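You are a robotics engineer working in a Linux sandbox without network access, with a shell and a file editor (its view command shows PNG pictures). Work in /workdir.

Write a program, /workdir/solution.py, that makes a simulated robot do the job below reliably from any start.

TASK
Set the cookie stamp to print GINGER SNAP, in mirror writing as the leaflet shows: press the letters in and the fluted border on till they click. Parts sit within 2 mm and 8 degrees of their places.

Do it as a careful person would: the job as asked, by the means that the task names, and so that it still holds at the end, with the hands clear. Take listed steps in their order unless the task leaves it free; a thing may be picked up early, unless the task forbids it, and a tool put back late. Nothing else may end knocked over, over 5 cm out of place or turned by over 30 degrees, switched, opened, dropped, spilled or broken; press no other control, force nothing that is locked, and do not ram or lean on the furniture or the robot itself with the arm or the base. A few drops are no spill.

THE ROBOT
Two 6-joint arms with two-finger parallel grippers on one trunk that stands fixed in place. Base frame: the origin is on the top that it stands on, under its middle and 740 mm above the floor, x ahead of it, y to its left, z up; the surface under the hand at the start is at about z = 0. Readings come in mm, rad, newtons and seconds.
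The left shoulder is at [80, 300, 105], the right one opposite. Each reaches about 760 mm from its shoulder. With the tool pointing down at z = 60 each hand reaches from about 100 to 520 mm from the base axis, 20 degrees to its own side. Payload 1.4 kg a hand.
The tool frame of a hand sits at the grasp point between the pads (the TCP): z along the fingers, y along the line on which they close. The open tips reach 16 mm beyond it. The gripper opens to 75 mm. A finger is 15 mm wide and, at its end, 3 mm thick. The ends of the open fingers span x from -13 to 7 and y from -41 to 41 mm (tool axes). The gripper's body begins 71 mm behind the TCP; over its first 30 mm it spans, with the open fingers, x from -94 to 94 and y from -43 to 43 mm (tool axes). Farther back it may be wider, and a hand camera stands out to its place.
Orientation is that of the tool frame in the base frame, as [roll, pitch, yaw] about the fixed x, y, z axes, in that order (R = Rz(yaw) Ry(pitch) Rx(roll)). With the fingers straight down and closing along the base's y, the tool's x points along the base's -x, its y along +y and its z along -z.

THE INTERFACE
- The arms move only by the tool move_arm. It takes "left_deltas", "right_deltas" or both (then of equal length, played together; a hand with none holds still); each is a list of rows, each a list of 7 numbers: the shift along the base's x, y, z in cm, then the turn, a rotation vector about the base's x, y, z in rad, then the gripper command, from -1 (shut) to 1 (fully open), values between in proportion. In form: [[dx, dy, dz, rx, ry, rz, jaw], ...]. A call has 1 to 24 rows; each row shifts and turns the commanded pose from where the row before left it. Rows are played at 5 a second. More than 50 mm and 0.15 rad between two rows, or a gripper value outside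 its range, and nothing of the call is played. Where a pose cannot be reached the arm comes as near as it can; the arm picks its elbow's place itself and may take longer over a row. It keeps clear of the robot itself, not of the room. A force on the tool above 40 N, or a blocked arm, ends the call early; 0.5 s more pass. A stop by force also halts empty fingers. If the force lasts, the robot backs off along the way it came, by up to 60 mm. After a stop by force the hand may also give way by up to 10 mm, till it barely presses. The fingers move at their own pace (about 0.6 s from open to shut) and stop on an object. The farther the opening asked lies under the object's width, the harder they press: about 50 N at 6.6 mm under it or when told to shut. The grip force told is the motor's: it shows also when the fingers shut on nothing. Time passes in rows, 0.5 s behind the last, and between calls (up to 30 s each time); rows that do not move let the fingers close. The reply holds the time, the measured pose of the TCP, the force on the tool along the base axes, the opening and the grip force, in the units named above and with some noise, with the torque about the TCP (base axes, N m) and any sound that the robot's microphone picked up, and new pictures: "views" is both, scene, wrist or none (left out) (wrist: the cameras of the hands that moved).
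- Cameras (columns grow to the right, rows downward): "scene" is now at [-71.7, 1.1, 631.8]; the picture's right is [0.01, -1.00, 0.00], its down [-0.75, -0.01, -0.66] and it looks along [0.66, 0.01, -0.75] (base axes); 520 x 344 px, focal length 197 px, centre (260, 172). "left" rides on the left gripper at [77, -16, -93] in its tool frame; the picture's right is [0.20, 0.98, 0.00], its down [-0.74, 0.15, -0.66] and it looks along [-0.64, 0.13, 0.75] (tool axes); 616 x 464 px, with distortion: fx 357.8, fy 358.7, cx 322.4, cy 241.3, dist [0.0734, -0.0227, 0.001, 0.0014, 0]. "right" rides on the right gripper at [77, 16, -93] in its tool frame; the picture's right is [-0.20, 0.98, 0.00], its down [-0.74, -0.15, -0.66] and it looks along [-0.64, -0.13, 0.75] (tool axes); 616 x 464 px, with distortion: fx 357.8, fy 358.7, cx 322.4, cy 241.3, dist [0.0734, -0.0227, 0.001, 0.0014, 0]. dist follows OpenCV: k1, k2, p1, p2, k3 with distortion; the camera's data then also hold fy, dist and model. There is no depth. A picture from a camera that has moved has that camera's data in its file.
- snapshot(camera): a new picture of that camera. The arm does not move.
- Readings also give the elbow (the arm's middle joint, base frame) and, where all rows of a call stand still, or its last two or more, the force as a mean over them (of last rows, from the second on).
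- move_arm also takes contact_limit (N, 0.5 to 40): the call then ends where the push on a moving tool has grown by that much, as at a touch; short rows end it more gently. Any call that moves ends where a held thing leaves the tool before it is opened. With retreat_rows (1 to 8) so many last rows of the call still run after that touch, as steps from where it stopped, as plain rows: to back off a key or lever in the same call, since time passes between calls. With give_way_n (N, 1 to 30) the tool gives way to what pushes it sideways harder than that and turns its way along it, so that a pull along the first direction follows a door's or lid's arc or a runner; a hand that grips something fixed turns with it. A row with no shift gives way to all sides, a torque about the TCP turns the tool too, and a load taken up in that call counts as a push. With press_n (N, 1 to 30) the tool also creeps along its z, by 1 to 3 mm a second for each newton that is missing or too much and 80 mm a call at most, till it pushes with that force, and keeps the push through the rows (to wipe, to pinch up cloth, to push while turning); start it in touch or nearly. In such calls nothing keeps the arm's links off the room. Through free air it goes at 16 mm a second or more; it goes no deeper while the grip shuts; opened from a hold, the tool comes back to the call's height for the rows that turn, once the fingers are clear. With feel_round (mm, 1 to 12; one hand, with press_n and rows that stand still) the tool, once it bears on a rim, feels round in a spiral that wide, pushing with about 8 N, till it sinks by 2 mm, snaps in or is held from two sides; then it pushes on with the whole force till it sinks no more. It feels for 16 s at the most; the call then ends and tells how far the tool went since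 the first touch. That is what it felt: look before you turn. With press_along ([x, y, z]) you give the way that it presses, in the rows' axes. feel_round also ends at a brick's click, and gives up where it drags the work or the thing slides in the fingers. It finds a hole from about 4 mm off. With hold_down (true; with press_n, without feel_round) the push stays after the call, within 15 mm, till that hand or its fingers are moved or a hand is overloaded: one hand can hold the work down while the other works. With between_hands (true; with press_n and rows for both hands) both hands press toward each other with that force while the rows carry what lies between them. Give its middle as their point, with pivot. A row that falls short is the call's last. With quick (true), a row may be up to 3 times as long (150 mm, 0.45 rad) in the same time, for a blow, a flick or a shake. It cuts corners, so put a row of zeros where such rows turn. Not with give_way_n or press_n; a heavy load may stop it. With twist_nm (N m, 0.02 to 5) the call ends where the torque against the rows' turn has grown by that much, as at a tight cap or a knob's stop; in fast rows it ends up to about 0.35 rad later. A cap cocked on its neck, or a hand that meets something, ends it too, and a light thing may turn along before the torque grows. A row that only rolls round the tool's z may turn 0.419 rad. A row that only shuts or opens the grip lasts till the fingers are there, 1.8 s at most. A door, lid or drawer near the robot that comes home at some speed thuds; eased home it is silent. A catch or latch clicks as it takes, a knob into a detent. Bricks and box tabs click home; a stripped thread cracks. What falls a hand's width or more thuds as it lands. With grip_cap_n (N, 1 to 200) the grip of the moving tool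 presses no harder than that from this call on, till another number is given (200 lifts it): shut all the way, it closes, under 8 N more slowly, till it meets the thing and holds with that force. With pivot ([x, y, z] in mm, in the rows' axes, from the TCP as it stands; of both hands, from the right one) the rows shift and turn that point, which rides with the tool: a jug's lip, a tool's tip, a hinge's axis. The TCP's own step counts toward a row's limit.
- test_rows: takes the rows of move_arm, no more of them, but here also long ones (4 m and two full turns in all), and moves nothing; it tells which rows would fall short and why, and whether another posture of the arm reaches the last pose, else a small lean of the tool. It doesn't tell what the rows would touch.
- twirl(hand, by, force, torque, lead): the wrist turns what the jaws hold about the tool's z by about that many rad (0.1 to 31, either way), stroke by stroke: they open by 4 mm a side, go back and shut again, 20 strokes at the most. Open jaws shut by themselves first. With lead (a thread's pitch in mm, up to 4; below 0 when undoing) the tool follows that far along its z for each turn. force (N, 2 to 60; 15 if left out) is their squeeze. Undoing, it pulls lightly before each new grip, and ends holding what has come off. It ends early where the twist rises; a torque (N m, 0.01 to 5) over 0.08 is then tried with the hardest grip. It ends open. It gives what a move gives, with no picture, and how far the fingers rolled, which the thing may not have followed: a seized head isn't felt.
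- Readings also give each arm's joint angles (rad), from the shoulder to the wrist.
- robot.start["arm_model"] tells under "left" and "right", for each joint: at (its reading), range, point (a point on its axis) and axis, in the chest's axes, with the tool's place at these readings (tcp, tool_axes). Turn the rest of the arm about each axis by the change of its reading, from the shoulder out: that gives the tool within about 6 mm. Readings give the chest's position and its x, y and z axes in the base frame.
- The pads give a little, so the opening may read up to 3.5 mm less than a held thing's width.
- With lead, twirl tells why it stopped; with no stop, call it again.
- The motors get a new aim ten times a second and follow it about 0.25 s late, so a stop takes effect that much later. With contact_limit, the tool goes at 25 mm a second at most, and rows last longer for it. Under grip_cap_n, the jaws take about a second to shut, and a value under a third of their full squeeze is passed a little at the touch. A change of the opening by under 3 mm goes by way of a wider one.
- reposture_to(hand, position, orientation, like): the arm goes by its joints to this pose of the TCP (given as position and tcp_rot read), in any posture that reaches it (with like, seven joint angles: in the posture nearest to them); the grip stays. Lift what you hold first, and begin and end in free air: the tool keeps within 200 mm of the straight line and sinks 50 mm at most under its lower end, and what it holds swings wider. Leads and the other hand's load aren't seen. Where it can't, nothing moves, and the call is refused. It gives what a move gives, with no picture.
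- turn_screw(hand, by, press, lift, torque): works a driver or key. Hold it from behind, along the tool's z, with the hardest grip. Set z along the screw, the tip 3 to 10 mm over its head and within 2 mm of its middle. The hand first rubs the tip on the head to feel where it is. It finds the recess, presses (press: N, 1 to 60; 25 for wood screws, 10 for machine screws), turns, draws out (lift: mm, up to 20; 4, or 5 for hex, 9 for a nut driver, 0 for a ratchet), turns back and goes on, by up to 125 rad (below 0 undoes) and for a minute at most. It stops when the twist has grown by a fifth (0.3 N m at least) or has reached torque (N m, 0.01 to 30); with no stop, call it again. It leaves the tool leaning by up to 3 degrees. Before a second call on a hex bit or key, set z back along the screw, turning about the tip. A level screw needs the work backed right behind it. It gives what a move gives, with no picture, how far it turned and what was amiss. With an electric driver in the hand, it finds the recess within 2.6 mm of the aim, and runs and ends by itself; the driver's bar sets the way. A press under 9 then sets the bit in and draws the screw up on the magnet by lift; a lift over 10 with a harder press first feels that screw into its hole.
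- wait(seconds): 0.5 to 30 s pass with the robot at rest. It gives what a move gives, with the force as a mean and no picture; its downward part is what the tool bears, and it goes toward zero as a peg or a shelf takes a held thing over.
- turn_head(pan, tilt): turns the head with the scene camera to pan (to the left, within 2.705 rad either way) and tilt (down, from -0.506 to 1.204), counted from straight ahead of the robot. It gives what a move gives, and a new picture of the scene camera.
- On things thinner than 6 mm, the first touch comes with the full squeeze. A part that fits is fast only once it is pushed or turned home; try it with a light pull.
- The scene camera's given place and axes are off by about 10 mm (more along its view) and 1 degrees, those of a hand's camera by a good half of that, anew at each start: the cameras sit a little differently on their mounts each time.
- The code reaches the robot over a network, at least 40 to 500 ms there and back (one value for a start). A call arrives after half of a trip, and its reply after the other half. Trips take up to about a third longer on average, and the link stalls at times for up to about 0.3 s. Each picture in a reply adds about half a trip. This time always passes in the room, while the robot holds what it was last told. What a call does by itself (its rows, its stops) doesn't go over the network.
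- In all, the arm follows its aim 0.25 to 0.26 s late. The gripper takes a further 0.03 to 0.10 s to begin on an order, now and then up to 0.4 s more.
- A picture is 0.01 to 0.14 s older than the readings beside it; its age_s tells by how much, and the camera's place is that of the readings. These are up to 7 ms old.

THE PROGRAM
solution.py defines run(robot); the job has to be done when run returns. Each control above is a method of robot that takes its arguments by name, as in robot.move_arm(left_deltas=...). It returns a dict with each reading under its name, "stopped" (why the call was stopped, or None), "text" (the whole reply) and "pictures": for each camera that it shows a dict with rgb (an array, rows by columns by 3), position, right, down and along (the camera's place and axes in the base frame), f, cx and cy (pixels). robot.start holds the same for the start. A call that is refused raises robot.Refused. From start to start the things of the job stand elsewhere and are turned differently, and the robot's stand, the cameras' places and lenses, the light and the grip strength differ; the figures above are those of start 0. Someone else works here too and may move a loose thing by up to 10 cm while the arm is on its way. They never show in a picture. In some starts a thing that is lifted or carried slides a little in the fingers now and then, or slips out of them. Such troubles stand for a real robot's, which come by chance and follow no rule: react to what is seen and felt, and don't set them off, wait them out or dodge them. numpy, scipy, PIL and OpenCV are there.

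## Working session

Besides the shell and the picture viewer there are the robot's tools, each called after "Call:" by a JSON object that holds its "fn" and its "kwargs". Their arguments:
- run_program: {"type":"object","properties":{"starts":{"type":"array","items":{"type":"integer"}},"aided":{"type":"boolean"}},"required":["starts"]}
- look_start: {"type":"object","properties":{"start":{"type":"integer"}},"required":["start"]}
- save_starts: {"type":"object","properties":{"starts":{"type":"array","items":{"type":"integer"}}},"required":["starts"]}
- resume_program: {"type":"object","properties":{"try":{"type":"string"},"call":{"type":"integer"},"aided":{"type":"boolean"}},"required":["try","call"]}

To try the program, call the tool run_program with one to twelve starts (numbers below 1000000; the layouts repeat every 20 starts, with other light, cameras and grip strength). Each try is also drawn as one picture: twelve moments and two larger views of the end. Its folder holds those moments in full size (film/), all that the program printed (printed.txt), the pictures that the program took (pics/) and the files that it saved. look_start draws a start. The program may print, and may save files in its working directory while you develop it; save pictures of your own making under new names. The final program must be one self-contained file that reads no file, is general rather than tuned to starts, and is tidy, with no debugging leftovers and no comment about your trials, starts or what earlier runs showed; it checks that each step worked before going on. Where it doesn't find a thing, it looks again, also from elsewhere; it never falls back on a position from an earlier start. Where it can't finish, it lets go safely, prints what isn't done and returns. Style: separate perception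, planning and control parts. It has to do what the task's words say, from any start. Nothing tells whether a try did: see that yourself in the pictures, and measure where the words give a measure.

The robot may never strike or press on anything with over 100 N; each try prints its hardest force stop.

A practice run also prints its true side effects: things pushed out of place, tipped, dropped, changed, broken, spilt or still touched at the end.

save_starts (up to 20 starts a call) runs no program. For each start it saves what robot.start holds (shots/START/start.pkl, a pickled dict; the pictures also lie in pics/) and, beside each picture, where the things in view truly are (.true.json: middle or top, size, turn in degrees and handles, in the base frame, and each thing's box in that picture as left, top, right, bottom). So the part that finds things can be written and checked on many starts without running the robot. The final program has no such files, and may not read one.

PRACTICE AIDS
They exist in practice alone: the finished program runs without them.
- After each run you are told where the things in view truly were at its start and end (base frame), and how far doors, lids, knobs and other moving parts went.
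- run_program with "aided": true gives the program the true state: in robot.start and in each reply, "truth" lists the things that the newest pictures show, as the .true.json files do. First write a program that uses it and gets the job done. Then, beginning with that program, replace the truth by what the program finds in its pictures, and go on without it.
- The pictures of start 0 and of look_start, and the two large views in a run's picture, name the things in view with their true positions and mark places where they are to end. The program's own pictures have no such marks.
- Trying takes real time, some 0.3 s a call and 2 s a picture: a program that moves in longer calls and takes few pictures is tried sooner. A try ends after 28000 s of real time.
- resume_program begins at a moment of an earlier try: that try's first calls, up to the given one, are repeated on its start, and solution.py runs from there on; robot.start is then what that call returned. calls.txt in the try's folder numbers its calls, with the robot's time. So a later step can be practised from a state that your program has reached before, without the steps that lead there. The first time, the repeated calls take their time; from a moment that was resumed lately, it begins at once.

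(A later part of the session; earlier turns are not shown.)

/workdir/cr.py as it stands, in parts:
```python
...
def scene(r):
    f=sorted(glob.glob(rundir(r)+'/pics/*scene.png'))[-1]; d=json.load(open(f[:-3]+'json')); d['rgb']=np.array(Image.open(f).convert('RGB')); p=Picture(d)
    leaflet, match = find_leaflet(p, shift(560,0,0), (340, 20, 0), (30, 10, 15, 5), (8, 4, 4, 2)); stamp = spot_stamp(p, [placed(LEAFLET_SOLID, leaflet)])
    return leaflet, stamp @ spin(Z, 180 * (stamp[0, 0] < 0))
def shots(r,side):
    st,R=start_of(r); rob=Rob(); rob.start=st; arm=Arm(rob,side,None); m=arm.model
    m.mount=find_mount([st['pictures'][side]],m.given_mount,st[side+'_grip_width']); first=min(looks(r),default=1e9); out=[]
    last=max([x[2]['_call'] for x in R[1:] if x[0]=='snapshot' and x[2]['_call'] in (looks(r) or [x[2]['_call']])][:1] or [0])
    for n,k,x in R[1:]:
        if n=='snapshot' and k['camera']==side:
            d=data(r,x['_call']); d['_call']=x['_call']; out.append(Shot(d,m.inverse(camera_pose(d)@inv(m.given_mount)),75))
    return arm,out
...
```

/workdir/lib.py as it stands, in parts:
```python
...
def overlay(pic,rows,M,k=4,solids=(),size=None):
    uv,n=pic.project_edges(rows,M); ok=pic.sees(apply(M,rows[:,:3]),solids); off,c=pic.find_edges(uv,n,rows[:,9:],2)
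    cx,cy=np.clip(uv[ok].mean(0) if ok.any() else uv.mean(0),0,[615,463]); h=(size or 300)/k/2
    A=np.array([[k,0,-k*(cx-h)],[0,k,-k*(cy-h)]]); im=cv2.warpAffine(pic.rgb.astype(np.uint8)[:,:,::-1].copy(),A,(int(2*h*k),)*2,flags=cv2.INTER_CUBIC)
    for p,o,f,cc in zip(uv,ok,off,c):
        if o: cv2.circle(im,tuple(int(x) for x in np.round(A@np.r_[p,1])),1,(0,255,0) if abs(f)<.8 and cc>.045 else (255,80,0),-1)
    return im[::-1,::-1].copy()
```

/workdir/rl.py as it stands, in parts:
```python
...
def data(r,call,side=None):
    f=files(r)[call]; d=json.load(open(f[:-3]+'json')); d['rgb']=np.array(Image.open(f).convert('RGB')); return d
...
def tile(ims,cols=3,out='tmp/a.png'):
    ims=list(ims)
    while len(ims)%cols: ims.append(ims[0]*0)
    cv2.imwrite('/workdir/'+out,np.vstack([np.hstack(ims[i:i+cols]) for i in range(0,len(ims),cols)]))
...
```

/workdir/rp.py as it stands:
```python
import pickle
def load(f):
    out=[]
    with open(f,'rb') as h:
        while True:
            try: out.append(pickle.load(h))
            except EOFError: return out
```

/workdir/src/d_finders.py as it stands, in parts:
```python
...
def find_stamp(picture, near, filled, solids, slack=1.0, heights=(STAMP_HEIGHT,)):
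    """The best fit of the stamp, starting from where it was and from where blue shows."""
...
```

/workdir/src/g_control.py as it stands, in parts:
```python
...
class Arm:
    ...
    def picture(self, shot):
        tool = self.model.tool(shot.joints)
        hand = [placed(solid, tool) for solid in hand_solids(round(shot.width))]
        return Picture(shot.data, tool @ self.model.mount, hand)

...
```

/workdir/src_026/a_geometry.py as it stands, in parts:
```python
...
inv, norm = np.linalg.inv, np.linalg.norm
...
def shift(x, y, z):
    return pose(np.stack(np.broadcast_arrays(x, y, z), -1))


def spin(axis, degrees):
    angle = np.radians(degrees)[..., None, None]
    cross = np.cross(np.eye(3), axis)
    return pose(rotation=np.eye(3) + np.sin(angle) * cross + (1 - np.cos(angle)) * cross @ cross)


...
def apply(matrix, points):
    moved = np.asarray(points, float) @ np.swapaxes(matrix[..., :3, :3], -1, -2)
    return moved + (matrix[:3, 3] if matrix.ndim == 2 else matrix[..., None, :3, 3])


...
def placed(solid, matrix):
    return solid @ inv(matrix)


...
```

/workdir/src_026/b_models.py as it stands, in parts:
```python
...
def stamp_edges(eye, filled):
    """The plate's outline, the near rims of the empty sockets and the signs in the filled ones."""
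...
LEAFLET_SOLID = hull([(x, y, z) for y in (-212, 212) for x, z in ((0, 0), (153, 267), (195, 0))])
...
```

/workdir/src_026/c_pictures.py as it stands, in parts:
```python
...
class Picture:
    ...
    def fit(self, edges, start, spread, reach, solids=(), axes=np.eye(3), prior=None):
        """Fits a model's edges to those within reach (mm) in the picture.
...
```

```bash
cd /workdir && sed -n 1,320p src/g_control.py
```

```text
# ======================================================================================
# Control
# ======================================================================================

HOVER, WORST_MISS, STILL = 44.0, 7.0, [0.0] * 6
BACKLASH = np.array([0, 4.3, 1.3, 8.1, 9.4, 9.9]) / 1000
Shot = namedtuple('Shot', 'data joints width')


def rows_through(poses):
    return np.c_[np.diff(poses[:, :3, 3], axis=0) / 10, untwist(poses[1:] @ inv(poses[:-1]))[:, 3:]]


def with_jaw(rows, opening):
    return [[*map(float, row), 2 * opening / JAW_OPEN - 1] for row in rows]


class Arm:
    """Moves one arm. Its joints lag and stick, so every move starts from the latest reading."""

    def __init__(self, robot, side, listener):
        self.robot, self.side, self.listener = robot, side, listener
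        self.model, self.opening, self.slack = ArmModel(robot.start, side), JAW_OPEN, np.zeros(6)
        self.take(robot.start)

    @property
    def tool(self):
        return self.model.tool(self.joints)

    def take(self, reply):
        self.joints = self.model.inverse(read_pose(reply, self.side))
        self.width, self.force = reply[self.side + '_grip_width'], np.array(reply[self.side + '_contact_force'])
        self.stopped, self.heard = bool(reply.get('stopped')), str(reply.get('heard') or '')
        if self.heard:
            self.listener(self.heard)

    def snapshot(self):
        data = self.robot.snapshot(camera=self.side)['pictures'][self.side]
        self.joints = self.model.inverse(camera_pose(data) @ inv(self.model.given_mount))
        return Shot(data, self.joints, self.width)

    def picture(self, shot):
        tool = self.model.tool(shot.joints)
        hand = [placed(solid, tool) for solid in hand_solids(round(shot.width))]
        return Picture(shot.data, tool @ self.model.mount, hand)

    def play(self, rows, **options):
        """Plays rows, as many calls as it takes. Tells whether they ran to their end."""
        rows = with_jaw(rows, self.opening)
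        for first in range(0, len(rows), 24):
            reply = self.robot.move_arm(**{self.side + '_deltas': rows[first:first + 24]}, **options)
            self.take(reply)
            if self.stopped or any('out of reach' in key for key in reply):
                self.slack = np.zeros(6)
                return False
        return True

    def may_reach(self, tool):
        """Whether the robot would let the hand come down to a pose. Nothing moves."""
        above, goal = self.model.joints(raised(tool, np.array([HOVER, 0])))
        poses = self.model.forward(np.r_[np.linspace(self.joints, above, 17)[:-1], np.linspace(above, goal, 5)])
        reply = self.robot.test_rows(**{self.side + '_deltas': with_jaw(rows_through(poses), LETTER_OPENING)})
        return 'every row is in reach' in reply

    def grip(self, opening):
        self.opening = opening
        self.play([STILL] * 2)

    def follow(self, way, pace=42, **options):
        """Goes through postures, by at most pace (mm) a row. A joint that turns back first takes up its backlash."""
        rows = []
        for start, end in zip([self.joints] + way, way):
            extra = (BACKLASH * np.sign(end - start) - self.slack) * np.minimum(np.abs(end - start) / .005, 1)
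            self.slack = np.clip(self.slack + extra + end - start, -BACKLASH, BACKLASH)
            for count in range(1, 200):
                leg = rows_through(self.model.forward(np.r_[[start], np.linspace(start, end, count + 1)[1:] + extra]))
                if norm(leg[:, :3], axis=1).max() < pace / 10 and norm(leg[:, 3:], axis=1).max() < .14:
                    break
            rows += list(leg)
        return self.play(rows + [STILL] * (len(rows) > 2), **options)

    def move(self, tool, **options):
        """A short move near things."""
        joints = self.model.within_reach(tool)
        if self.model.margin(joints) < -.1 or apart(tool, self.tool)[0] > 130:
            raise Trouble('out of reach')
        return self.follow([joints], 14, **options)

    def error(self, tool):
        """How far the fingertips are from a pose: sideways and in height (mm), and in angle (degrees)."""
        step = apply(tool, TIP * Z) - apply(self.tool, TIP * Z)
        return np.array([norm(step[:2]), abs(step[2]), apart(tool, self.tool)[1]])

    def settle(self, tool, tolerance, guarded=False):
        """Creeps up on a pose. Tells whether nothing stood in the way."""
        before, reachable = self.force, self.model.tool(self.model.within_reach(tool))
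        for _ in range(6):
            if (self.error(reachable) < tolerance).all():
                break
            long_way = guarded and self.error(reachable)[:2].max() > 4
            free = self.move(tool, **({'contact_limit': 14} if long_way else {}))
            if not free or norm(self.force - before) > 20:
                return False
        return True

    def lower(self, tool, heights):
        """Comes down over a pose in steps, so that friction keeps its direction. Tells whether the way was free."""
        before = self.force
        for height in heights:
            goal = raised(tool, height)
            aside = (apply(goal, TIP * Z) - apply(self.tool, TIP * Z)) * [1, 1, 0]
            if not self.move(pose(-.2 * aside) @ goal) or norm(self.force - before) > 20:
                return False
        return apply(self.tool, TIP * Z)[2] - apply(goal, TIP * Z)[2] < 6

    def push(self, force, **options):
        self.play([STILL] * 3, press_n=force, press_along=[0, 0, -1], **options)
        self.slack = np.zeros(6)


# ======================================================================================
# The job
# ======================================================================================

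class Job:
    """Works with one arm at a time, the other parked, and looks before and after every step."""

    def __init__(self, robot):
        self.robot, self.arms = robot, {side: Arm(robot, side, self.hear) for side in ('left', 'right')}
        self.arm = self.world = self.planner = self.held = self.grip = self.picture = None
        self.views = {}

    def hear(self, sounds):
        if self.world:
            self.world.hear(sounds)

    # ---- getting about ----

    def outline(self):
        """The points of the hand and of what it holds."""
        points = hand_points(max(self.arm.opening, self.arm.width))
        return np.r_[points, apply(inv(self.grip), self.held.shape.points[::3, :3])] if self.held else points

    def travel(self, goal):
        """Goes to a posture through free air. Where it meets something, it backs off the way it came."""
        arm = self.arm
        for _ in range(3):
            start = arm.joints
            arrived = arm.follow(self.planner.route(arm.model, start, goal, self.outline()))
            self.check_hold()
            if arm.stopped:
                back = start - arm.joints
                arm.follow([arm.joints + back * min(.2 / max(np.abs(back).max(), .01), 1)], 20)
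                break
            if arrived and np.abs(arm.joints - goal).max() < .15:
                return
        raise Trouble('the arm does not get there')

    def hover(self, tool):
        self.travel(self.arm.model.within_reach(raised(tool, HOVER)))
        return self.look()

    def rise(self):
        """Goes straight up, till the hand and its load are over everything on the table."""
        for _ in range(3):
            tool = self.arm.tool
            beside_stamp = norm((tool - self.world.stamp)[:2, 3]) < 150
            height = (68 if beside_stamp else 54) - apply(tool, self.outline())[:, 2].min()
            if height < 8:
                return
            self.arm.move(raised(tool, height + 2))

    def use(self, side):
        if self.arm and self.arm.side != side:
            self.park()
        self.arm = self.arms[side]

    def park(self):
        self.rise()
        self.arm.opening = JAW_OPEN
        self.travel(self.planner.parking[self.arm.model])

    # ---- looking ----

    def look(self, may_slide=True):
        self.check_hold()
        picture = self.picture = self.arm.picture(self.arm.snapshot())
        if self.held:
            tool = self.arm.tool
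            self.held.pose = tool @ inv(self.grip)
            found = find_held(picture, self.held, tool, self.world.on_stamp(), may_slide)
            if found is not None:
                self.held.pose, self.held.seen, self.grip = found, picture, inv(found) @ tool
            picture.solids += self.held.solids()
        self.world.observe(picture, self.held)
        return picture

    def go_to_view(self, gains, least=0., sides=None, room=20):
        """Goes to the best view by gains(views), if that is worth it and can be got to."""
        options = []
        for side in sides or ([self.arm.side] if self.held else self.views):
            arm, views = self.arms[side], self.views[side]
            points = self.outline() if self.held else hand_points(JAW_OPEN)
            index, gain = self.planner.choose_view(views, gains(views), arm.joints, points, room)
            options.append((gain * (1 if arm is self.arm else .4), side, index))
        gain, side, index = max(options)
        if gain <= least:
            return False
        views = self.views[side]
        views.uses[index] += 1
        self.use(side)
        self.rise()
        if not self.held:
            self.arm.opening = JAW_OPEN
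        try:
            self.travel(views.joints[index])
        except Trouble:
            views.uses += 5 * (np.abs(views.joints - views.joints[index])[:, :3].max(1) < .25)
            return False
        return True

    def explore(self, least=0., sides=None):
        return self.go_to_view(lambda views: views.of_cells(self.world.interest), least, sides) and self.look()

    def view_stamp(self):
        """A picture that shows the stamp, looked for more and more widely."""
        for attempt in range(8):
            corners = apply(self.world.stamp, PLATE.corners)
            if attempt < 2:
                self.go_to_view(lambda views: views.of_whole(corners))
            else:
                self.world.wonder_about(corners.mean(0), 90, 3)
                self.go_to_view(lambda views: views.of_cells(self.world.interest))
            if self.look() is self.world.stamp_seen:
                return self.world.stamp_seen
        raise Trouble('the stamp is not to be seen')

    def view_leaflet(self, sides=None):
        sheet = apply(self.world.leaflet, LEAFLET_CELLS[160::3])
        if self.go_to_view(lambda views: views.showing(sheet).mean(1) ** 3, 0, sides):
            self.look()

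    def survey(self):
        """Finds the table's sides, the leaflet and the stamp with the head's camera."""
        def glance(pan, tilt):
            return Picture(self.robot.turn_head(pan=pan, tilt=tilt)['pictures']['scene'])

        sides = find_table_sides([Picture(self.robot.start['pictures']['scene']), glance(.7, .95), glance(-.7, .95)])
        world = World(shift(560, 0, 0), None, sides)
        self.planner = Planner(world, [arm.model for arm in self.arms.values()],
                               lambda model, tool: self.arms[model.side].may_reach(tool))
        for arm in self.arms.values():
            arm.follow([self.planner.parking[arm.model]])
        for pan, tilt in ((0, .9), (.3, .8), (-.3, .8), (0, .7)):
            picture = glance(pan, tilt)
            leaflet, match = find_leaflet(picture, world.leaflet, (340, 20, 0), (30, 10, 15, 5), (8, 4, 4, 2))
            stamp = spot_stamp(picture, [placed(LEAFLET_SOLID, leaflet)])
            if match > .55 and stamp is not None:
                world.leaflet, world.stamp, self.world = leaflet, stamp @ spin(Z, 180 * (stamp[0, 0] < 0)), world
                return
        raise Trouble('the stamp and its leaflet are not to be seen')

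    def calibrate(self, side):
        """Learns an arm's errors from views of the stamp in unlike postures. Returns the views and the stamp."""
        self.use(side)
        arm, world, first = self.arm, self.world, self.robot.start['pictures'][side]
        given, shots, sightings = arm.model.given_mount, [], []
        arm.model.mount = find_mount([first], given, self.robot.start[side + '_grip_width'])
        self.views[side] = Views(arm.model, first)

        def unlike(views):
            distances = [norm(views.joints - shot.joints, axis=1) for shot, _ in sightings]
            novelty = np.min([np.full(len(views.joints), 2), *distances], 0)
            return views.of_whole(apply(world.stamp, PLATE.corners)) ** .5 * novelty ** 2

        for _ in range(32):
            self.go_to_view(unlike, sides=[side], room=35)
            shots.append(arm.snapshot())
            picture = arm.picture(shots[-1])
            fit = find_stamp(picture, world.stamp, (), [world.leaflet_solid()], 5, STAMP_HEIGHT + steps(20, 20))
            if fit.share < .85 or fit.count < 150:
                continue
            arm.model.mount = find_mount([shot.data for shot in shots], given, arm.width)
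            sightings.append((shots[-1], picture.view @ fit.pose))
            world.stamp, miss = arm.model.calibrate(sightings, fit.pose, 200)
            while miss > WORST_MISS and len(sightings) > 1:
                del sightings[0]
                world.stamp, miss = arm.model.calibrate(sightings, fit.pose, 200)
            if len(sightings) == 7:
                return sightings, world.stamp
        raise Trouble(f'the {side} camera gets no steady view of the stamp')

    def prepare(self):
        """Brings both arms to agree on where the stamp is, then looks over the table."""
        self.survey()
        world, found = self.world, {arm: self.calibrate(side) for side, arm in self.arms.items()}
        first, second = (stamp for _, stamp in found.values())
        middle = first @ twist(untwist(inv(first) @ second) / 2)
        for arm, (sightings, stamp) in found.items():
            if moved(first, second, 45, 5) or arm.model.calibrate(sightings, middle, .2)[1] > WORST_MISS:
                arm.model.calibrate(sightings, stamp, 200)
        for arm, (sightings, _) in found.items():
            for shot, _ in sightings:
                world.observe(arm.picture(shot))
        for side, arm in reversed(self.arms.items()):
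            for _ in range(3):
                if world.leaflet_doubt:
                    self.view_leaflet([side])
            own = np.sign(arm.model.point[0, 1]) * CELLS[:, 1] > -30
            for _ in range(7):
                if world.lacking() or not world.named(BORDER_NAME):
                    if self.go_to_view(lambda views: views.of_cells(world.interest * own), 8, [side]):
                        self.look()
        world.leaflet_doubt = min(world.leaflet_doubt, 8)

    def locate(self, name):
        """The parts that may be the one of that name."""
        world = self.world
        for attempt in range(24):
            parts = world.named(name) or (world.named(TIPPED) if name != BORDER_NAME else [])
```

```bash
cd /workdir && sed -n 321,610p src/g_control.py
```

```text
            if parts and (attempt > 1 or not set(parts) & set(world.doubtful())):
                return parts
            for part in world.doubtful():
                world.wonder_about(part.middle, 20, 20 if part in parts else 5)
            self.explore()
        return []

    # ---- handling ----

    def check_hold(self):
        if self.held and self.arm.width < (1.2 if self.held.name == BORDER_NAME else 8):
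            self.held.pose, lost, self.held = self.arm.tool @ inv(self.grip), self.held, None
            self.world.forget(lost)
            raise Trouble('it slipped out of the fingers')

    def hover_over(self, part, grip):
        """Gets the open hand over a part as it is seen from there."""
        model, name, failures = self.arm.model, part.name, self.planner.failures

        def cost():
            return self.planner.effort(model, part.pose @ grip, self.arm.opening, self.planner.obstacles(model, part))

        planned_cost = cost()
        for _ in range(3):
            planned = part.pose
            failures.append((model, planned @ grip))
            if self.hover(planned @ grip) is not part.seen:
                self.world.forget(part)
                raise Trouble('it is not where it was')
            failures.pop()
            if part.name != name or not cost() < planned_cost + 6:
                break
            if not moved(part.pose, planned):
                return
        raise Trouble('it lies otherwise than thought')

    def pick_up(self, pick):
        self.use(pick.arm.side)
        arm, part, grip, name = self.arm, pick.part, pick.grip, pick.part.name
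        self.rise()
        arm.opening = opening_for(part)
        self.hover_over(part, grip)
        planned = part.pose
        self.planner.failures.append((arm.model, planned @ grip))
        arm.settle(raised(planned @ grip, 20), (2, 4, 2.5))
        free = arm.settle(planned @ grip, (1.5, 1.5, 2), guarded=True)
        for _ in range(2):
            self.look()
            if part.name != name or part not in self.world.parts or moved(part.pose, planned):
                raise Trouble('it has moved')
            if not free or (arm.error(part.pose @ grip) < (2, 1.8, 3)).all():
                break
            free = arm.settle(part.pose @ grip, (1.2, 1.2, 2), guarded=True)
        if (arm.error(part.pose @ grip) > (5, 4.5, 8)).any():
            raise Trouble('the fingers do not get round it')
        arm.grip(0)
        if not (1.2 < arm.width < 6 if name == BORDER_NAME else 12 < arm.width < 23):
            arm.grip(opening_for(part))
            raise Trouble('the grip missed')
        self.planner.failures.pop()
        self.world.parts = [other for other in self.world.parts if other is not part]
        self.held, self.grip = part, squared(inv(part.pose) @ arm.tool, grip)
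        self.rise()
        self.look()

    def let_go(self):
        """Opens the fingers and lifts them off. Returns the part."""
        part, self.held = self.held, None
        part.pose = self.arm.tool @ inv(self.grip)
        self.arm.grip(opening_for(part))
        self.rise()
        return part

    def put_down(self, matrix):
        arm = self.arm
        self.hover(raised(matrix @ self.grip, 10))
        if clearance(matrix[None], self.held.shape.points[:, :3], self.world.solids(), -40)[0] < 4:
            raise Trouble('the place is taken')
        if apply(matrix @ self.grip, hand_points(arm.width))[:, 2].min() < 0:
            raise Trouble('it has slid in the fingers')
        arm.settle(raised(matrix @ self.grip, 14), (4, 4, 3))
        arm.settle(raised(matrix @ self.grip, -.5), (5, 1.5, 5), guarded=True)
        self.check_hold()
        part = self.let_go()
        part.pose = raised(part.pose, min(1 - apply(part.pose, part.shape.corners)[:, 2].min(), 0))
        self.world.parts.append(part)
        if self.look() is not part.seen:
            self.world.forget(part)

    def offset(self, seat):
        """Looks how far the held part is from a seat: sideways and, at its highest corner, above it."""
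        self.look(may_slide=False)
        local = inv(self.world.stamp @ seat) @ self.held.pose
        corners = self.held.shape.corners[::2]
        return norm(local[:2, 3]), (apply(local, corners) - corners)[:, 2].max()

    def line_up(self, grip, upper, lower):
        """Brings the tool down close over its pose on the stamp, which grip() gives in the stamp's frame."""
        arm, world = self.arm, self.world
        planned = world.stamp @ grip()
        self.planner.failures.append((arm.model, planned))
        if self.hover(planned) is not world.stamp_seen:
            self.view_stamp()
            raise Trouble('the stamp is not where it was')
        if moved(world.stamp @ grip(), planned, 14, 10):
            self.planner.failures.pop()
            raise Trouble('the stamp or the part has moved')
        for _ in range(2):
            for heights in (upper, lower):
                if not arm.lower(world.stamp @ grip(), heights):
                    raise Trouble('something is in the way')
                self.look(may_slide=False)
            goal = world.stamp @ grip()
            if arm.error(raised(goal, lower[-1]))[0] > 1.3:
                arm.lower(goal, [lower[-1] - 1.5])
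            if (arm.error(raised(goal, lower[-1])) < (2.5, 6, 4)).all():
                return
            arm.move(raised(arm.tool, upper[0] + 8 - lower[-1]))
        raise Trouble('the hand does not come to rest over the stamp')

    def insert(self, seat, key):
        """Lowers the held part over its seat, feels it in and lets go."""
        arm, world = self.arm, self.world
        world.at_hand = key
        world.clicked.discard(key)
        self.line_up(lambda: seat @ self.grip, (33, 28), (23, 19, 15))
        arm.push(3, feel_round=4)
        if arm.heard != 'snap':
            entered, (aside, above) = 9.5 if key == BORDER_NAME else 7, self.offset(seat)
            if aside < 2.5 and entered < above < entered + 1.5:
                arm.push(10)
                aside, above = self.offset(seat)
            if aside > 2.5 or above > entered:
                raise Trouble('it does not go in')
        self.planner.failures.pop()
        world.seat(key)
        self.let_go()
        self.look()

    def press(self, key, force):
        """Presses with the fingertips on a socket's letter, or on both long walls of the border."""
        if key == BORDER_NAME:
            target, opening = BORDER_SEAT @ shift(0, 0, BORDER_HEIGHT) @ spin(Z, 90), 2 * WALL_MIDDLE[0] - 2.4
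        else:
            target, opening = SEATS[key] @ shift(0, 0, LETTER_HEIGHT), 0
        for _ in range(4):
            try:
                model, grip = self.planner.choose_press(self.world.stamp @ target, opening)
                self.use(model.side)
                self.rise()
                self.arm.opening = opening
                self.line_up(lambda: target @ grip, (29, 19), (12, 6))
                self.planner.failures.pop()
                self.world.at_hand = key
                self.world.loose.discard(key)
                self.arm.push(force)
                self.rise()
                return
            except Trouble:
                self.rise()

    # ---- the steps ----

    def choose_pick(self, name, seats):
        """How to get hold of a part of that name, or None. Where no grip seems to do, it first looks again."""
        for _ in range(3):
            picks = [self.planner.choose_pick(part, seats if part.name == name else ()) for part in self.locate(name)]
            if not picks or min(pick.cost for pick in picks) < Planner.HOPELESS:
                return min(picks, key=lambda pick: pick.cost, default=None)
            self.view_leaflet()
            self.world.wonder_about(picks[0].part.middle, 20, 20)
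            self.explore()
        return None

    def install(self, name, seat, key):
        """Brings a part of that name to its seat, by way of the table if need be. Tells whether it got there."""
        seats = seat @ ways_round(name)
        self.planner.failures.clear()
        for _ in range(16):
            try:
                if not self.held:
                    pick = self.choose_pick(name, seats)
                    if key in self.world.filled or not pick:
                        return key in self.world.filled
                    self.pick_up(pick)
                fitting = seats if self.held.name == name else ()
                put = self.planner.choose_put(self.arm.model, self.held, self.grip, fitting)
                if put.seat is not None:
                    self.insert(put.seat, key)
                    return True
                self.put_down(put.pose) if put.pose is not None else self.explore()
            except Trouble:
                self.rise()
        self.set_down()
        return False

    def set_down(self):
        """Gets rid of what the hand holds, on the table."""
        for _ in range(4):
            try:
                if self.held:
                    put = self.planner.choose_put(self.arm.model, self.held, self.grip, ())
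                    self.put_down(put.pose) if put.pose is not None else self.explore()
            except Trouble:
                self.rise()

    def height(self, measure, good, views):
        """How high a part stands over its seat. A bad finding counts only if a second view bears it out."""
        heights = [measure(self.picture)]
        while True:
            found = [height for height in heights if height is not None]
            if min(found, default=np.inf) < good or len(found) == 2 or len(heights) >= (4 if found else views):
                return min(found, default=0)
            heights.append(measure(self.view_stamp()))

    def in_seat(self, key, views):
        """Checks by sight that a part is in its seat. One that stands proud is pressed, one that is gone is noted."""
        world = self.world
        measure, good = (world.check_border, 6) if key == BORDER_NAME else (partial(world.check_socket, socket=key), 2)
        for force in (14, 22, None):
            height = self.height(measure, good, views)
            if height < good:
                return True
            if height == np.inf or not force:
                world.unseat(key)
                return False
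            self.press(key, force)
            self.look()

    def fasten(self, key):
        """Presses on a seated part, ever harder as long as it has not been heard to click."""
        for force in (14, 21, 28):
            self.press(key, force)
            if key in self.world.clicked:
                return

    def set_letters(self):
        for socket, seat in enumerate(SEATS):
            if socket not in self.world.filled and self.install(TEXT[socket], seat, socket):
                if self.in_seat(socket, views=1) and socket not in self.world.clicked:
                    self.fasten(socket)

    def press_home(self):
        """Looks at all that may be loose and presses it once more: a light touch can undo a click unheard."""
        for _ in range(2):
            if self.world.loose:
                self.view_stamp()
                for key in [key for key in sorted(self.world.loose, key=str) if self.in_seat(key, views=4)]:
                    self.fasten(key)

    def undone(self):
        """What is left to do, in words."""
        world = self.world
        if not world:
            return ['the letters and the border are not set']
        unsure = [key if key == BORDER_NAME else TEXT[key]
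                  for key in sorted(world.seated() - world.clicked | world.loose, key=str)]
        return ([f'the letters {" ".join(world.missing())} are not in their sockets'] * bool(world.missing())
                + ['the border is not on'] * (not world.framed)
                + [f'these are in place but may not have clicked home: {" ".join(unsure)}'] * bool(unsure))

    def work(self):
        self.prepare()
        for _ in range(4):
            try:
                self.set_letters()
                self.press_home()
                if not self.world.missing() and not self.world.framed:
                    self.install(BORDER_NAME, BORDER_SEAT, BORDER_NAME)
                    self.press_home()
            except Trouble:
                self.rise()

    def finish(self):
        """Leaves the hands empty and clear of the work."""
        if self.arm:
            self.set_down()
            self.park()


def run(robot):
    job = Job(robot)
    for step in (job.work, job.finish):
        try:
            step()
        except (Trouble, robot.Refused) as trouble:
            print('Stopped:', trouble)
    print('Not done: ' + '; '.join(job.undone()) + '.' if job.undone() else 'The stamp is set to GINGER SNAP.')
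```

```bash
cd /workdir && cat cr.py; echo ----; cat cr2.py; echo ----; cat lib.py; echo ----; cat rl.py; echo ----; cat devwrap.py; echo ---; cat ed.py; cat lg.sh
```

```text
"""replay of the calibration fits: python cr.py run side [show calls]"""
from rl import *
class Rob: pass
def start_of(r):
    R=load(rundir(r)+'/replies.pkl'); st=dict(R[0]); st['pictures']={}
    for n in ('left','right','scene'):
        f=rundir(r)+f'/pics/000_{n}.png'; d=json.load(open(f[:-3]+'json')); d['rgb']=np.array(Image.open(f).convert('RGB')); st['pictures'][n]=d
    return st,R
def scene(r):
    f=sorted(glob.glob(rundir(r)+'/pics/*scene.png'))[-1]; d=json.load(open(f[:-3]+'json')); d['rgb']=np.array(Image.open(f).convert('RGB')); p=Picture(d)
    leaflet, match = find_leaflet(p, shift(560,0,0), (340, 20, 0), (30, 10, 15, 5), (8, 4, 4, 2)); stamp = spot_stamp(p, [placed(LEAFLET_SOLID, leaflet)])
    return leaflet, stamp @ spin(Z, 180 * (stamp[0, 0] < 0))
def shots(r,side):
    st,R=start_of(r); rob=Rob(); rob.start=st; arm=Arm(rob,side,None); m=arm.model
    m.mount=find_mount([st['pictures'][side]],m.given_mount,st[side+'_grip_width']); first=min(looks(r),default=1e9); out=[]
    last=max([x[2]['_call'] for x in R[1:] if x[0]=='snapshot' and x[2]['_call'] in (looks(r) or [x[2]['_call']])][:1] or [0])
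    for n,k,x in R[1:]:
        if n=='snapshot' and k['camera']==side:
            d=data(r,x['_call']); d['_call']=x['_call']; out.append(Shot(d,m.inverse(camera_pose(d)@inv(m.given_mount)),75))
    return arm,out
if __name__=='__main__':
    r,side=sys.argv[1:3]; leaflet,stamp=scene(r); print(P(leaflet),P(stamp)); arm,S=shots(r,side); print(untwist(inv(arm.model.given_mount)@arm.model.mount)); ims=[]
    for sh in S[:24]:
        p=arm.picture(sh); sol=[placed(LEAFLET_SOLID,leaflet)]; fit=find_stamp(p,stamp,(),sol,slack=5); sp=spot_stamp(p,sol)
        print(sh.data['_call'],'%.2f'%fit.share,fit.count,P(fit.pose),sp is not None and P(sp))
        if fit.share>=.85 and fit.count>=150: stamp=levelled(fit.pose,STAMP_HEIGHT)
        if str(sh.data['_call']) in sys.argv[3:]: ims.append(overlay(p,stamp_edges(apply(inv(fit.pose),p.eye),()),fit.pose,2,size=600))
    if ims: tile(ims,2)
----
"""replay of the progressive calibration: python cr2.py run side"""
from cr import *
def replay(r,side,verbose=True):
    leaflet,stamp=scene(r); arm,S=shots(r,side); m=arm.model; sol=[placed(LEAFLET_SOLID,leaflet)]; sightings=[]; used=[]; log=[]
    for sh in S[:24]:
        t=time.time(); used.append(sh); p=arm.picture(sh)
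        heights = STAMP_HEIGHT + steps(20, 20)
        fit=find_stamp(p,stamp,(),sol,5,heights); ok=fit.share>=.85 and fit.count>=150; miss=0
        if ok:
            m.mount=find_mount([s.data for s in used],m.given_mount,75); sightings.append((sh,p.view@fit.pose))
            stamp,miss=m.calibrate(sightings,fit.pose,200)
            while miss>WORST_MISS and len(sightings)>1:
                del sightings[0]; stamp,miss=m.calibrate(sightings,fit.pose,200)
        if verbose: print(sh.data['_call'],'%.2f'%fit.share,fit.count,P(fit.pose),len(sightings),'%.1f'%miss,P(stamp),'%.1fs'%(time.time()-t))
        log.append('%d%s'%(len(sightings),'' if ok else 'x'))
        if len(sightings)==7: break
    print(r,side,' '.join(log),'miss %.1f'%miss,P(stamp),np.degrees(m.offsets))
if __name__=='__main__':
    if len(sys.argv)>2 and sys.argv[2] in('left','right'): replay(*sys.argv[1:3])
    else:
        for r in sys.argv[1:]:
            for side in ('left','right'):
                try: replay(r,side,False)
                except Exception as e: print(r,side,repr(e)[:80])
----
import glob,pickle,json,time
exec(''.join(open(f).read() for f in sorted(glob.glob('/workdir/src/*.py'))))
np.set_printoptions(suppress=True,linewidth=200,precision=2)
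from sheet import sheet
def overlay(pic,rows,M,k=4,solids=(),size=None):
    uv,n=pic.project_edges(rows,M); ok=pic.sees(apply(M,rows[:,:3]),solids); off,c=pic.find_edges(uv,n,rows[:,9:],2)
    cx,cy=np.clip(uv[ok].mean(0) if ok.any() else uv.mean(0),0,[615,463]); h=(size or 300)/k/2
    A=np.array([[k,0,-k*(cx-h)],[0,k,-k*(cy-h)]]); im=cv2.warpAffine(pic.rgb.astype(np.uint8)[:,:,::-1].copy(),A,(int(2*h*k),)*2,flags=cv2.INTER_CUBIC)
    for p,o,f,cc in zip(uv,ok,off,c):
        if o: cv2.circle(im,tuple(int(x) for x in np.round(A@np.r_[p,1])),1,(0,255,0) if abs(f)<.8 and cc>.045 else (255,80,0),-1)
    return im[::-1,::-1].copy()
----
from lib import *
from rp import load
from PIL import Image
import os,sys
_c={}
def rundir(r): return r if '/' in r else sorted(glob.glob(f'/workdir/keep/{r}*') or glob.glob(f'/workdir/runs/{r}*'),key=len)[0]
def looks(r):
    if r not in _c: _c[r]={s['call']:s for s in load(rundir(r)+'/looks.pkl')}
    return _c[r]
def files(r):
    if (r,'f') not in _c:
        fs=sorted((f for f in glob.glob(rundir(r)+'/pics/*.png') if 'scene' not in f and '/000_' not in f),key=lambda f:int(os.path.basename(f).split('_')[0]))
        mine=[x[2]['_call'] for x in load(rundir(r)+'/replies.pkl')[1:] if x[0]=='snapshot']
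        _c[r,'f']=dict(zip(mine,fs))
    return _c[r,'f']
def data(r,call,side=None):
    f=files(r)[call]; d=json.load(open(f[:-3]+'json')); d['rgb']=np.array(Image.open(f).convert('RGB')); return d
def state(r,call):
    s=looks(r)[call]; p=Picture(data(r,call,s['side']),s['camera'],s['solids'])
    W=World(s['leaflet'],s['stamp'],s.get('sides',(700,700))); W.framed=s.get('framed',False); W.filled=set(s['filled']); W.parts=[Part(*x) for x in s['parts']]; W.leaflet_doubt=0
    return p,W,(Part(*s['held']) if s['held'] else None),s
def P(m): return '(%.1f,%.1f,%.1f h%.0f l%.0f)' % (*m[:3, 3], heading(m), lean(m))
def raw(r,calls,cols=3,scale=1,out='tmp/a.png'):
    ims=[]
    for c in calls:
        im=np.ascontiguousarray(data(r,c)['rgb'][::-1,::-1,::-1]); im=cv2.resize(im,None,fx=scale,fy=scale,interpolation=cv2.INTER_AREA); cv2.putText(im,str(c),(5,20),0,.7,(0,255,0),2); ims.append(im)
    tile(ims,cols,out)
def tile(ims,cols=3,out='tmp/a.png'):
    ims=list(ims)
    while len(ims)%cols: ims.append(ims[0]*0)
    cv2.imwrite('/workdir/'+out,np.vstack([np.hstack(ims[i:i+cols]) for i in range(0,len(ims),cols)]))
if __name__=='__main__':
    raw(sys.argv[1],list(map(int,sys.argv[2:])),3 if len(sys.argv)>6 else 2,.75 if len(sys.argv)>6 else 1)
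----


# ---- dev wrapper ----
import time as _time, pickle as _pickle, traceback as _tb, functools as _ft, sys as _sys
np.set_printoptions(suppress=True, linewidth=220, precision=1)
_S = {'depth': 0, 'call': 0, 'clock': 0., 'truth': [], 'file': None, 'job': None, 'last': None}
def _log(*a):
    print('%4d %5.0f' % (_S['call'], _S['clock']), '  ' * _S['depth'], *a, file=_S['file'], flush=True)
def _p(m):
    return '(%.1f,%.1f,%.1f h%.0f l%.0f)' % (*m[:3, 3], heading(m), lean(m))
def _t(m):
    return '(%.1f,%.1f,%.1f tilt%.0f)' % (*apply(m, TIP * Z), tool_tilt(m))
def _f(v):
    if isinstance(v, Part): return v.name + _p(v.pose)
    if isinstance(v, Pick): return 'Pick %.1f %s %s %s' % (v.cost, v.arm and v.arm.side, _f(v.part), v.grip is not None and _t(v.part.pose @ v.grip))
    if isinstance(v, Put): return 'Put %.1f %s %s' % (v.cost, v.pose is not None and _p(v.pose), v.seat is not None and _p(v.seat))
    if isinstance(v, Fit): return 'Fit %.2f %d %s' % (v.share, v.count, v.pose is not None and _p(v.pose))
    if isinstance(v, np.ndarray): return _p(v) if v.shape == (4, 4) else (str(v) if v.size < 9 else 'arr')
    if isinstance(v, (tuple, list)): return '[' + ' '.join(_f(x) for x in v[:8]) + ']'
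    if isinstance(v, (float, np.floating)): return '%.2f' % v
    if isinstance(v, (str, int, bool, np.bool_, np.integer, type(None))): return str(v)
    return '.'
def _trace(owner, name, enter=True, args=True):
    fn = getattr(owner, name) if isinstance(owner, type) else owner[name]
    @_ft.wraps(fn)
    def wrapped(*a, **k):
        text = name + ' ' + (' '.join(s for s in map(_f, a) if s != '.') if args else '')
        if enter: _log(text)
        _S['depth'] += enter
        try: r = fn(*a, **k)
        finally: _S['depth'] -= enter
        if not enter: _log(text, '->', _f(r))
        elif _f(r) not in ('None', '.'): _log('<-', name, _f(r))
        return r
    setattr(owner, name, wrapped) if isinstance(owner, type) else owner.__setitem__(name, wrapped)
for _n in 'survey calibrate view_stamp pick_up put_down insert press line_up in_seat install finish let_go go_to_view'.split():
    _trace(Job, _n)
for _n in 'choose_pick choose_put'.split(): _trace(Planner, _n, False, False)
_trace(World, 'check_socket', False); _trace(World, 'check_border', False); _trace(World, 'hear', False); _trace(World, 'unseat', False); _trace(Arm, 'push', False); _trace(World, 'forget', False); _trace(ArmModel, 'calibrate', False, False); _trace(Job, 'hover_over', True, False); _trace(Job, 'offset', False, False)
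for _n in 'find_tipped find_table_sides'.split(): _trace(globals(), _n, False, False)
def _trouble(self, *a):
    _log('TROUBLE', *a); _S['troubles'] = _S.get('troubles', 0) + 1
Trouble.__init__ = _trouble
_settle = Arm.settle
def _settled(self, tool, *a, **k):
    c = _S['call']; r = _settle(self, tool, *a, **k); _log('settle', _t(tool), 'err', self.error(tool), 'n', _S['call'] - c, r); return r
Arm.settle = _settled
_lower = Arm.lower
def _lowered(self, tool, heights):
    r = _lower(self, tool, heights); _log('lower', heights, 'err', self.error(raised(tool, heights[-1])), r); return r
Arm.lower = _lowered
class _Cap(BaseException): pass
_CAP = 1300
def _true(name, m):
    if name == 'stamp': key, c = 'stamp block', apply(m, [0, 0, -17])
    elif name == BORDER_NAME: key, c = 'fluted', apply(m, [0, 0, 14])
    else: key, c = 'letter ' + ('' if name == '?' else name.lower() + ' block'), apply(m, [0, 0, 13])
    ts = [t for t in _S['truth'] if key in t['name'] and 'pan' not in t['name']]
    if not ts: return ''
    d = min((c - t['centre'] for t in ts), key=norm)
    return '' if norm(d) < 15 else '!!%.0f' % norm(d)
_observe = World.observe
def _observed(self, picture, held=None):
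    t = _time.process_time()
    state = dict(call=picture.call, side=picture.side, camera=picture.camera, solids=picture.solids, leaflet=self.leaflet, sides=self.sides, stamp=self.stamp, filled=set(self.filled),
                 parts=[(p.name, p.pose) for p in self.parts], framed=self.framed, held=held and (held.name, held.pose), tool=_S['job'].arm.tool, truth=_S['truth'], grip=_S['job'].grip)
    _pickle.dump(state, _S['dump']); _S['dump'].flush()
    _observe(self, picture, held)
    _log('SEE#%d' % picture.call, 'st' + _p(self.stamp) + _true('stamp', self.stamp) if self.stamp_seen is picture else 'nostamp',
         ' '.join(p.name[:2] + '(%.0f,%.0f|%.1f)' % (*p.middle[:2], p.evidence) + _true(p.name, p.pose) for p in self.parts if p.seen is picture), '| known', ''.join(p.name[0] for p in self.parts),
         '| held %s %s grip%s' % (_f(held), held.seen is picture, untwist(inv(DOWN) @ _S['job'].grip) * np.repeat([1, 57.3], 3)) if held else '', '%.1fs' % (_time.process_time() - t))
World.observe = _observed
_placed = Arm.picture
def _placed2(self, shot):
    p = _placed(self, shot); p.call, p.side = shot.data['_call'], self.side; return p
Arm.picture = _placed2
class _Spy:
    def __init__(s, robot): s.robot, s.start, s.Refused = robot, robot.start, robot.Refused
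    def __getattr__(s, name):
        def call(**k):
            if _S['call'] > _CAP: raise _Cap()
            r = getattr(s.robot, name)(**k); _S['call'] += 1; r['_call'] = _S['call']
            for d in (r.get('pictures') or {}).values(): d['_call'] = _S['call']
            _S['clock'] = r.get('clock', _S['clock'])
            if r.get('truth'): _S['truth'] = r['truth']
            _pickle.dump((name, k, {a: b for a, b in r.items() if a not in ('pictures', 'truth')}), _S['replies']); _S['replies'].flush()
            odd = [str(r[x]).split('): ')[-1][:60] for x in ('stopped', 'heard') if r.get(x)] + [x for x in r if 'out of reach' in x]
            if odd or 'press_n' in k:
                h = [x[:-7] for x in k if x.endswith('_deltas')]
                _log('**', name, odd, *[(r[x + '_position'], r[x + '_contact_force'], r[x + '_grip_width']) for x in h], k.get('press_n', ''))
            return r
        return call
_run, _init = run, Job.__init__
def _init2(self, robot): _S['job'] = self; _init(self, robot)
Job.__init__ = _init2
def run(robot):
    _S.update(file=open('log.txt', 'w'), dump=open('looks.pkl', 'wb'), replies=open('replies.pkl', 'wb'))
    _pickle.dump({a: b for a, b in robot.start.items() if a != 'pictures'}, _S['replies'])
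    try: _run(_Spy(robot))
    except (Exception, _Cap): _log(_tb.format_exc()); print(_tb.format_exc()[-900:])
    print('clicked', _S['job'].world and len(_S['job'].world.clicked), 'troubles', _S.get('troubles', 0), 'calls', _S['call'], 'clock', _S['clock'], 'cpu %.0f' % _time.process_time())
---
def sub(f,a,b,n=1):
    s=open(f).read(); assert s.count(a)>=1,(f,a); assert n==0 or s.count(a)==n,(f,a,s.count(a)); open(f,'w').write(s.replace(a,b))
def between(f,a,b,new):
    s=open(f).read(); assert s.count(a)==1,(a,s.count(a)); i=s.index(a); j=s.index(b,i+len(a)) if b else len(s); open(f,'w').write(s[:i]+new+s[j:])
A,B,C,D,E,F,G=['/workdir/src/'+x+'.py' for x in 'a_geometry b_models c_pictures d_finders e_world f_planning g_control'.split()]
#!/bin/bash
# lg.sh run start from to [width]
awk -v a=$3 -v b=$4 '$1>=a && $1<=b' /workdir/runs/$1_start$2/log.txt | grep -v "find_tipped  -> None\|<- go_to_view\|choose_pick" | sed 's/  */ /g; s/the commanded pose.*measured one//' | cut -c1-${5:-200}
```

```bash
cd /workdir && python cr2.py 027_start1003 left 2>&1 | cut -c1-170 | head -50; ls keep/027_start1003 keep/027_start1003/pics | head -30
```

```text
7 0.80 191 (427.0,48.3,32.3 h-2 l1) 0 0.0 (408.0,64.7,34.0 h-3 l0) 0.7s
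9 0.72 137 (425.5,47.2,35.5 h-2 l2) 0 0.0 (408.0,64.7,34.0 h-3 l0) 0.7s
11 0.74 180 (426.6,45.6,37.8 h-1 l10) 0 0.0 (408.0,64.7,34.0 h-3 l0) 0.7s
13 0.78 179 (426.6,44.1,38.1 h-2 l0) 0 0.0 (408.0,64.7,34.0 h-3 l0) 0.7s
15 0.75 161 (424.9,46.7,45.0 h0 l5) 0 0.0 (408.0,64.7,34.0 h-3 l0) 0.7s
17 0.83 191 (429.7,46.6,35.1 h-1 l1) 0 0.0 (408.0,64.7,34.0 h-3 l0) 0.7s
19 0.73 183 (431.3,45.8,28.5 h-2 l2) 0 0.0 (408.0,64.7,34.0 h-3 l0) 0.7s
21 0.72 150 (430.8,43.8,32.8 h178 l2) 0 0.0 (408.0,64.7,34.0 h-3 l0) 0.6s
23 0.74 186 (431.9,45.6,34.3 h-2 l2) 0 0.0 (408.0,64.7,34.0 h-3 l0) 0.6s
25 0.90 203 (430.1,48.5,36.6 h-1 l2) 1 0.1 (416.4,50.0,34.0 h-2 l0) 1.0s
27 0.72 157 (421.0,50.7,36.3 h-1 l5) 1 0.0 (416.4,50.0,34.0 h-2 l0) 0.7s
29 0.79 181 (418.1,52.3,35.6 h-1 l5) 1 0.0 (416.4,50.0,34.0 h-2 l0) 0.7s
31 0.97 222 (412.9,49.3,34.3 h-2 l2) 2 3.0 (419.7,46.9,34.0 h-2 l0) 0.9s
34 0.96 205 (420.7,46.8,37.2 h-2 l1) 3 3.2 (423.8,47.7,34.0 h-1 l0) 1.0s
36 0.80 185 (422.9,45.7,31.8 h-1 l1) 3 0.0 (423.8,47.7,34.0 h-1 l0) 0.7s
38 0.72 174 (426.7,46.0,30.2 h-2 l3) 3 0.0 (423.8,47.7,34.0 h-1 l0) 0.7s
40 0.84 177 (423.0,48.3,35.3 h-1 l1) 3 0.0 (423.8,47.7,34.0 h-1 l0) 0.7s
42 0.72 181 (427.4,45.0,30.5 h-2 l3) 3 0.0 (423.8,47.7,34.0 h-1 l0) 0.6s
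44 0.95 220 (425.2,46.3,34.6 h-2 l2) 4 4.2 (423.7,47.7,34.0 h-1 l0) 1.0s
46 0.78 196 (422.2,48.2,34.7 h-1 l3) 4 0.0 (423.7,47.7,34.0 h-1 l0) 0.7s
48 0.79 197 (423.7,45.6,31.6 h-1 l1) 4 0.0 (423.7,47.7,34.0 h-1 l0) 0.6s
50 0.80 201 (421.9,51.0,34.7 h-1 l1) 4 0.0 (423.7,47.7,34.0 h-1 l0) 0.7s
52 0.85 164 (418.8,49.0,36.8 h0 l2) 4 0.0 (423.7,47.7,34.0 h-1 l0) 0.6s
54 0.76 189 (423.2,45.7,33.7 h-1 l2) 4 0.0 (423.7,47.7,34.0 h-1 l0) 0.7s
027_start1003 left 0x 0x 0x 0x 0x 0x 0x 0x 0x 1 1x 1x 2 3 3x 3x 3x 3x 4 4x 4x 4x 4x 4x miss 0.0 (423.7,47.7,34.0 h-1 l0) [-0.01  0.2   0.67  0.01 -0.57  0.58]
keep/027_start1003:
calls.txt
film
film.png
log.txt
looks.pkl
pics
printed.txt
replies.pkl
solution.py

keep/027_start1003/pics:
000_left.json
000_left.png
000_right.json
000_right.png
000_scene.json
000_scene.png
001_scene.json
001_scene.png
002_scene.json
002_scene.png
005_scene.json
005_scene.png
007_left.json
007_left.png
010_left.json
010_left.png
012_left.json
012_left.png
```

```bash
cd /workdir && python rl.py 027_start1003 7 11 25 31
```

```text
(no output)
```

View /workdir/tmp/a.png

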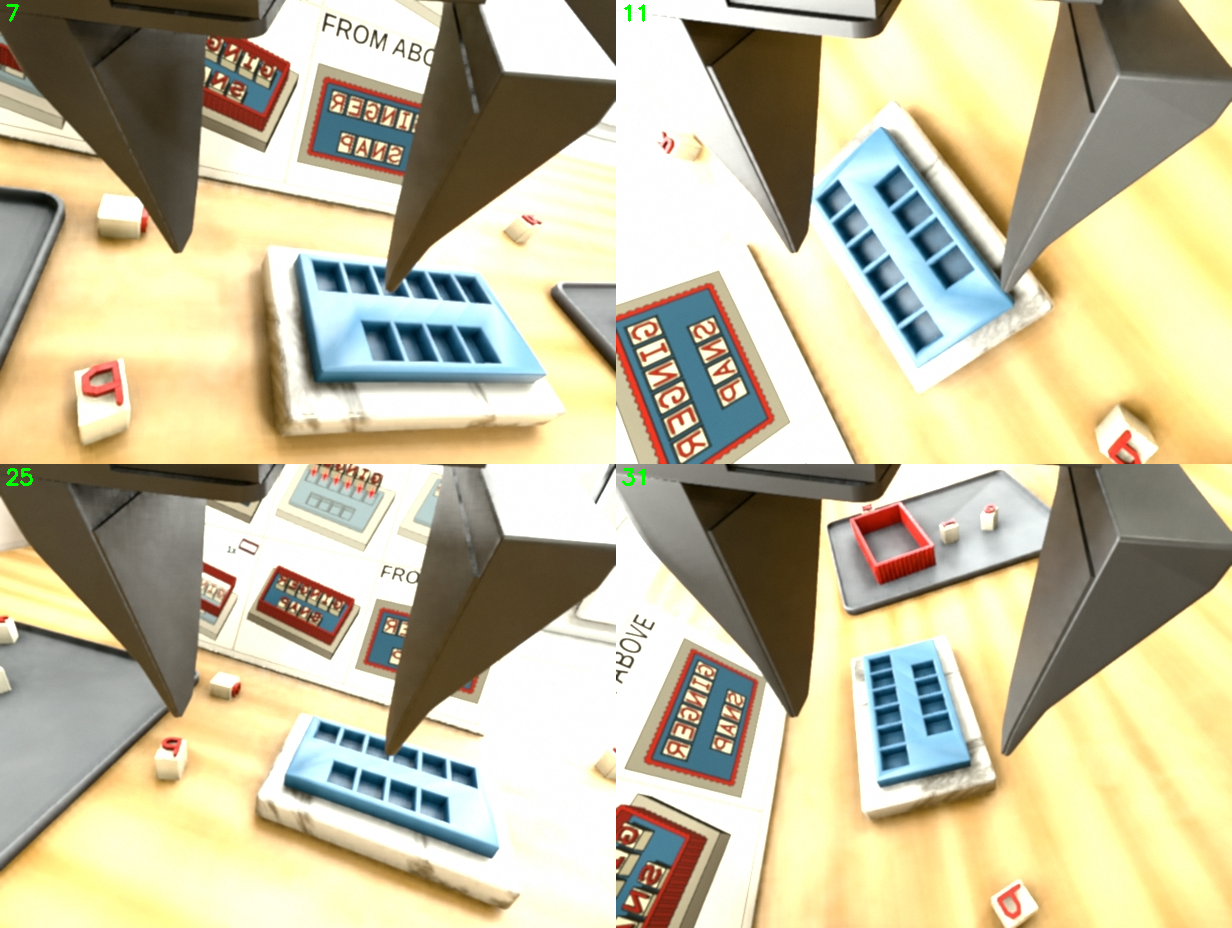

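```bash
cd /workdir && cat > tmp/q2.py <<'E'
from cr import *
r='027_start1003'; leaflet,stamp=scene(r); arm,S=shots(r,'left'); m=arm.model; sol=[placed(LEAFLET_SOLID,leaflet)]
stamp=shift(424,48,34)@spin(Z,-1); ims=[]
for sh in S[:24]:
    if sh.data['_call'] not in (7,11,19,38): continue
    p=arm.picture(sh); fit=find_stamp(p,stamp,(),sol,5,[34])
    ims.append(overlay(p,stamp_edges(apply(inv(fit.pose),p.eye),()),fit.pose,2.2,size=640))
tile(ims,2)
E
cp tmp/q2.py ./_q.py && python _q.py
```

```text
(no output)
```

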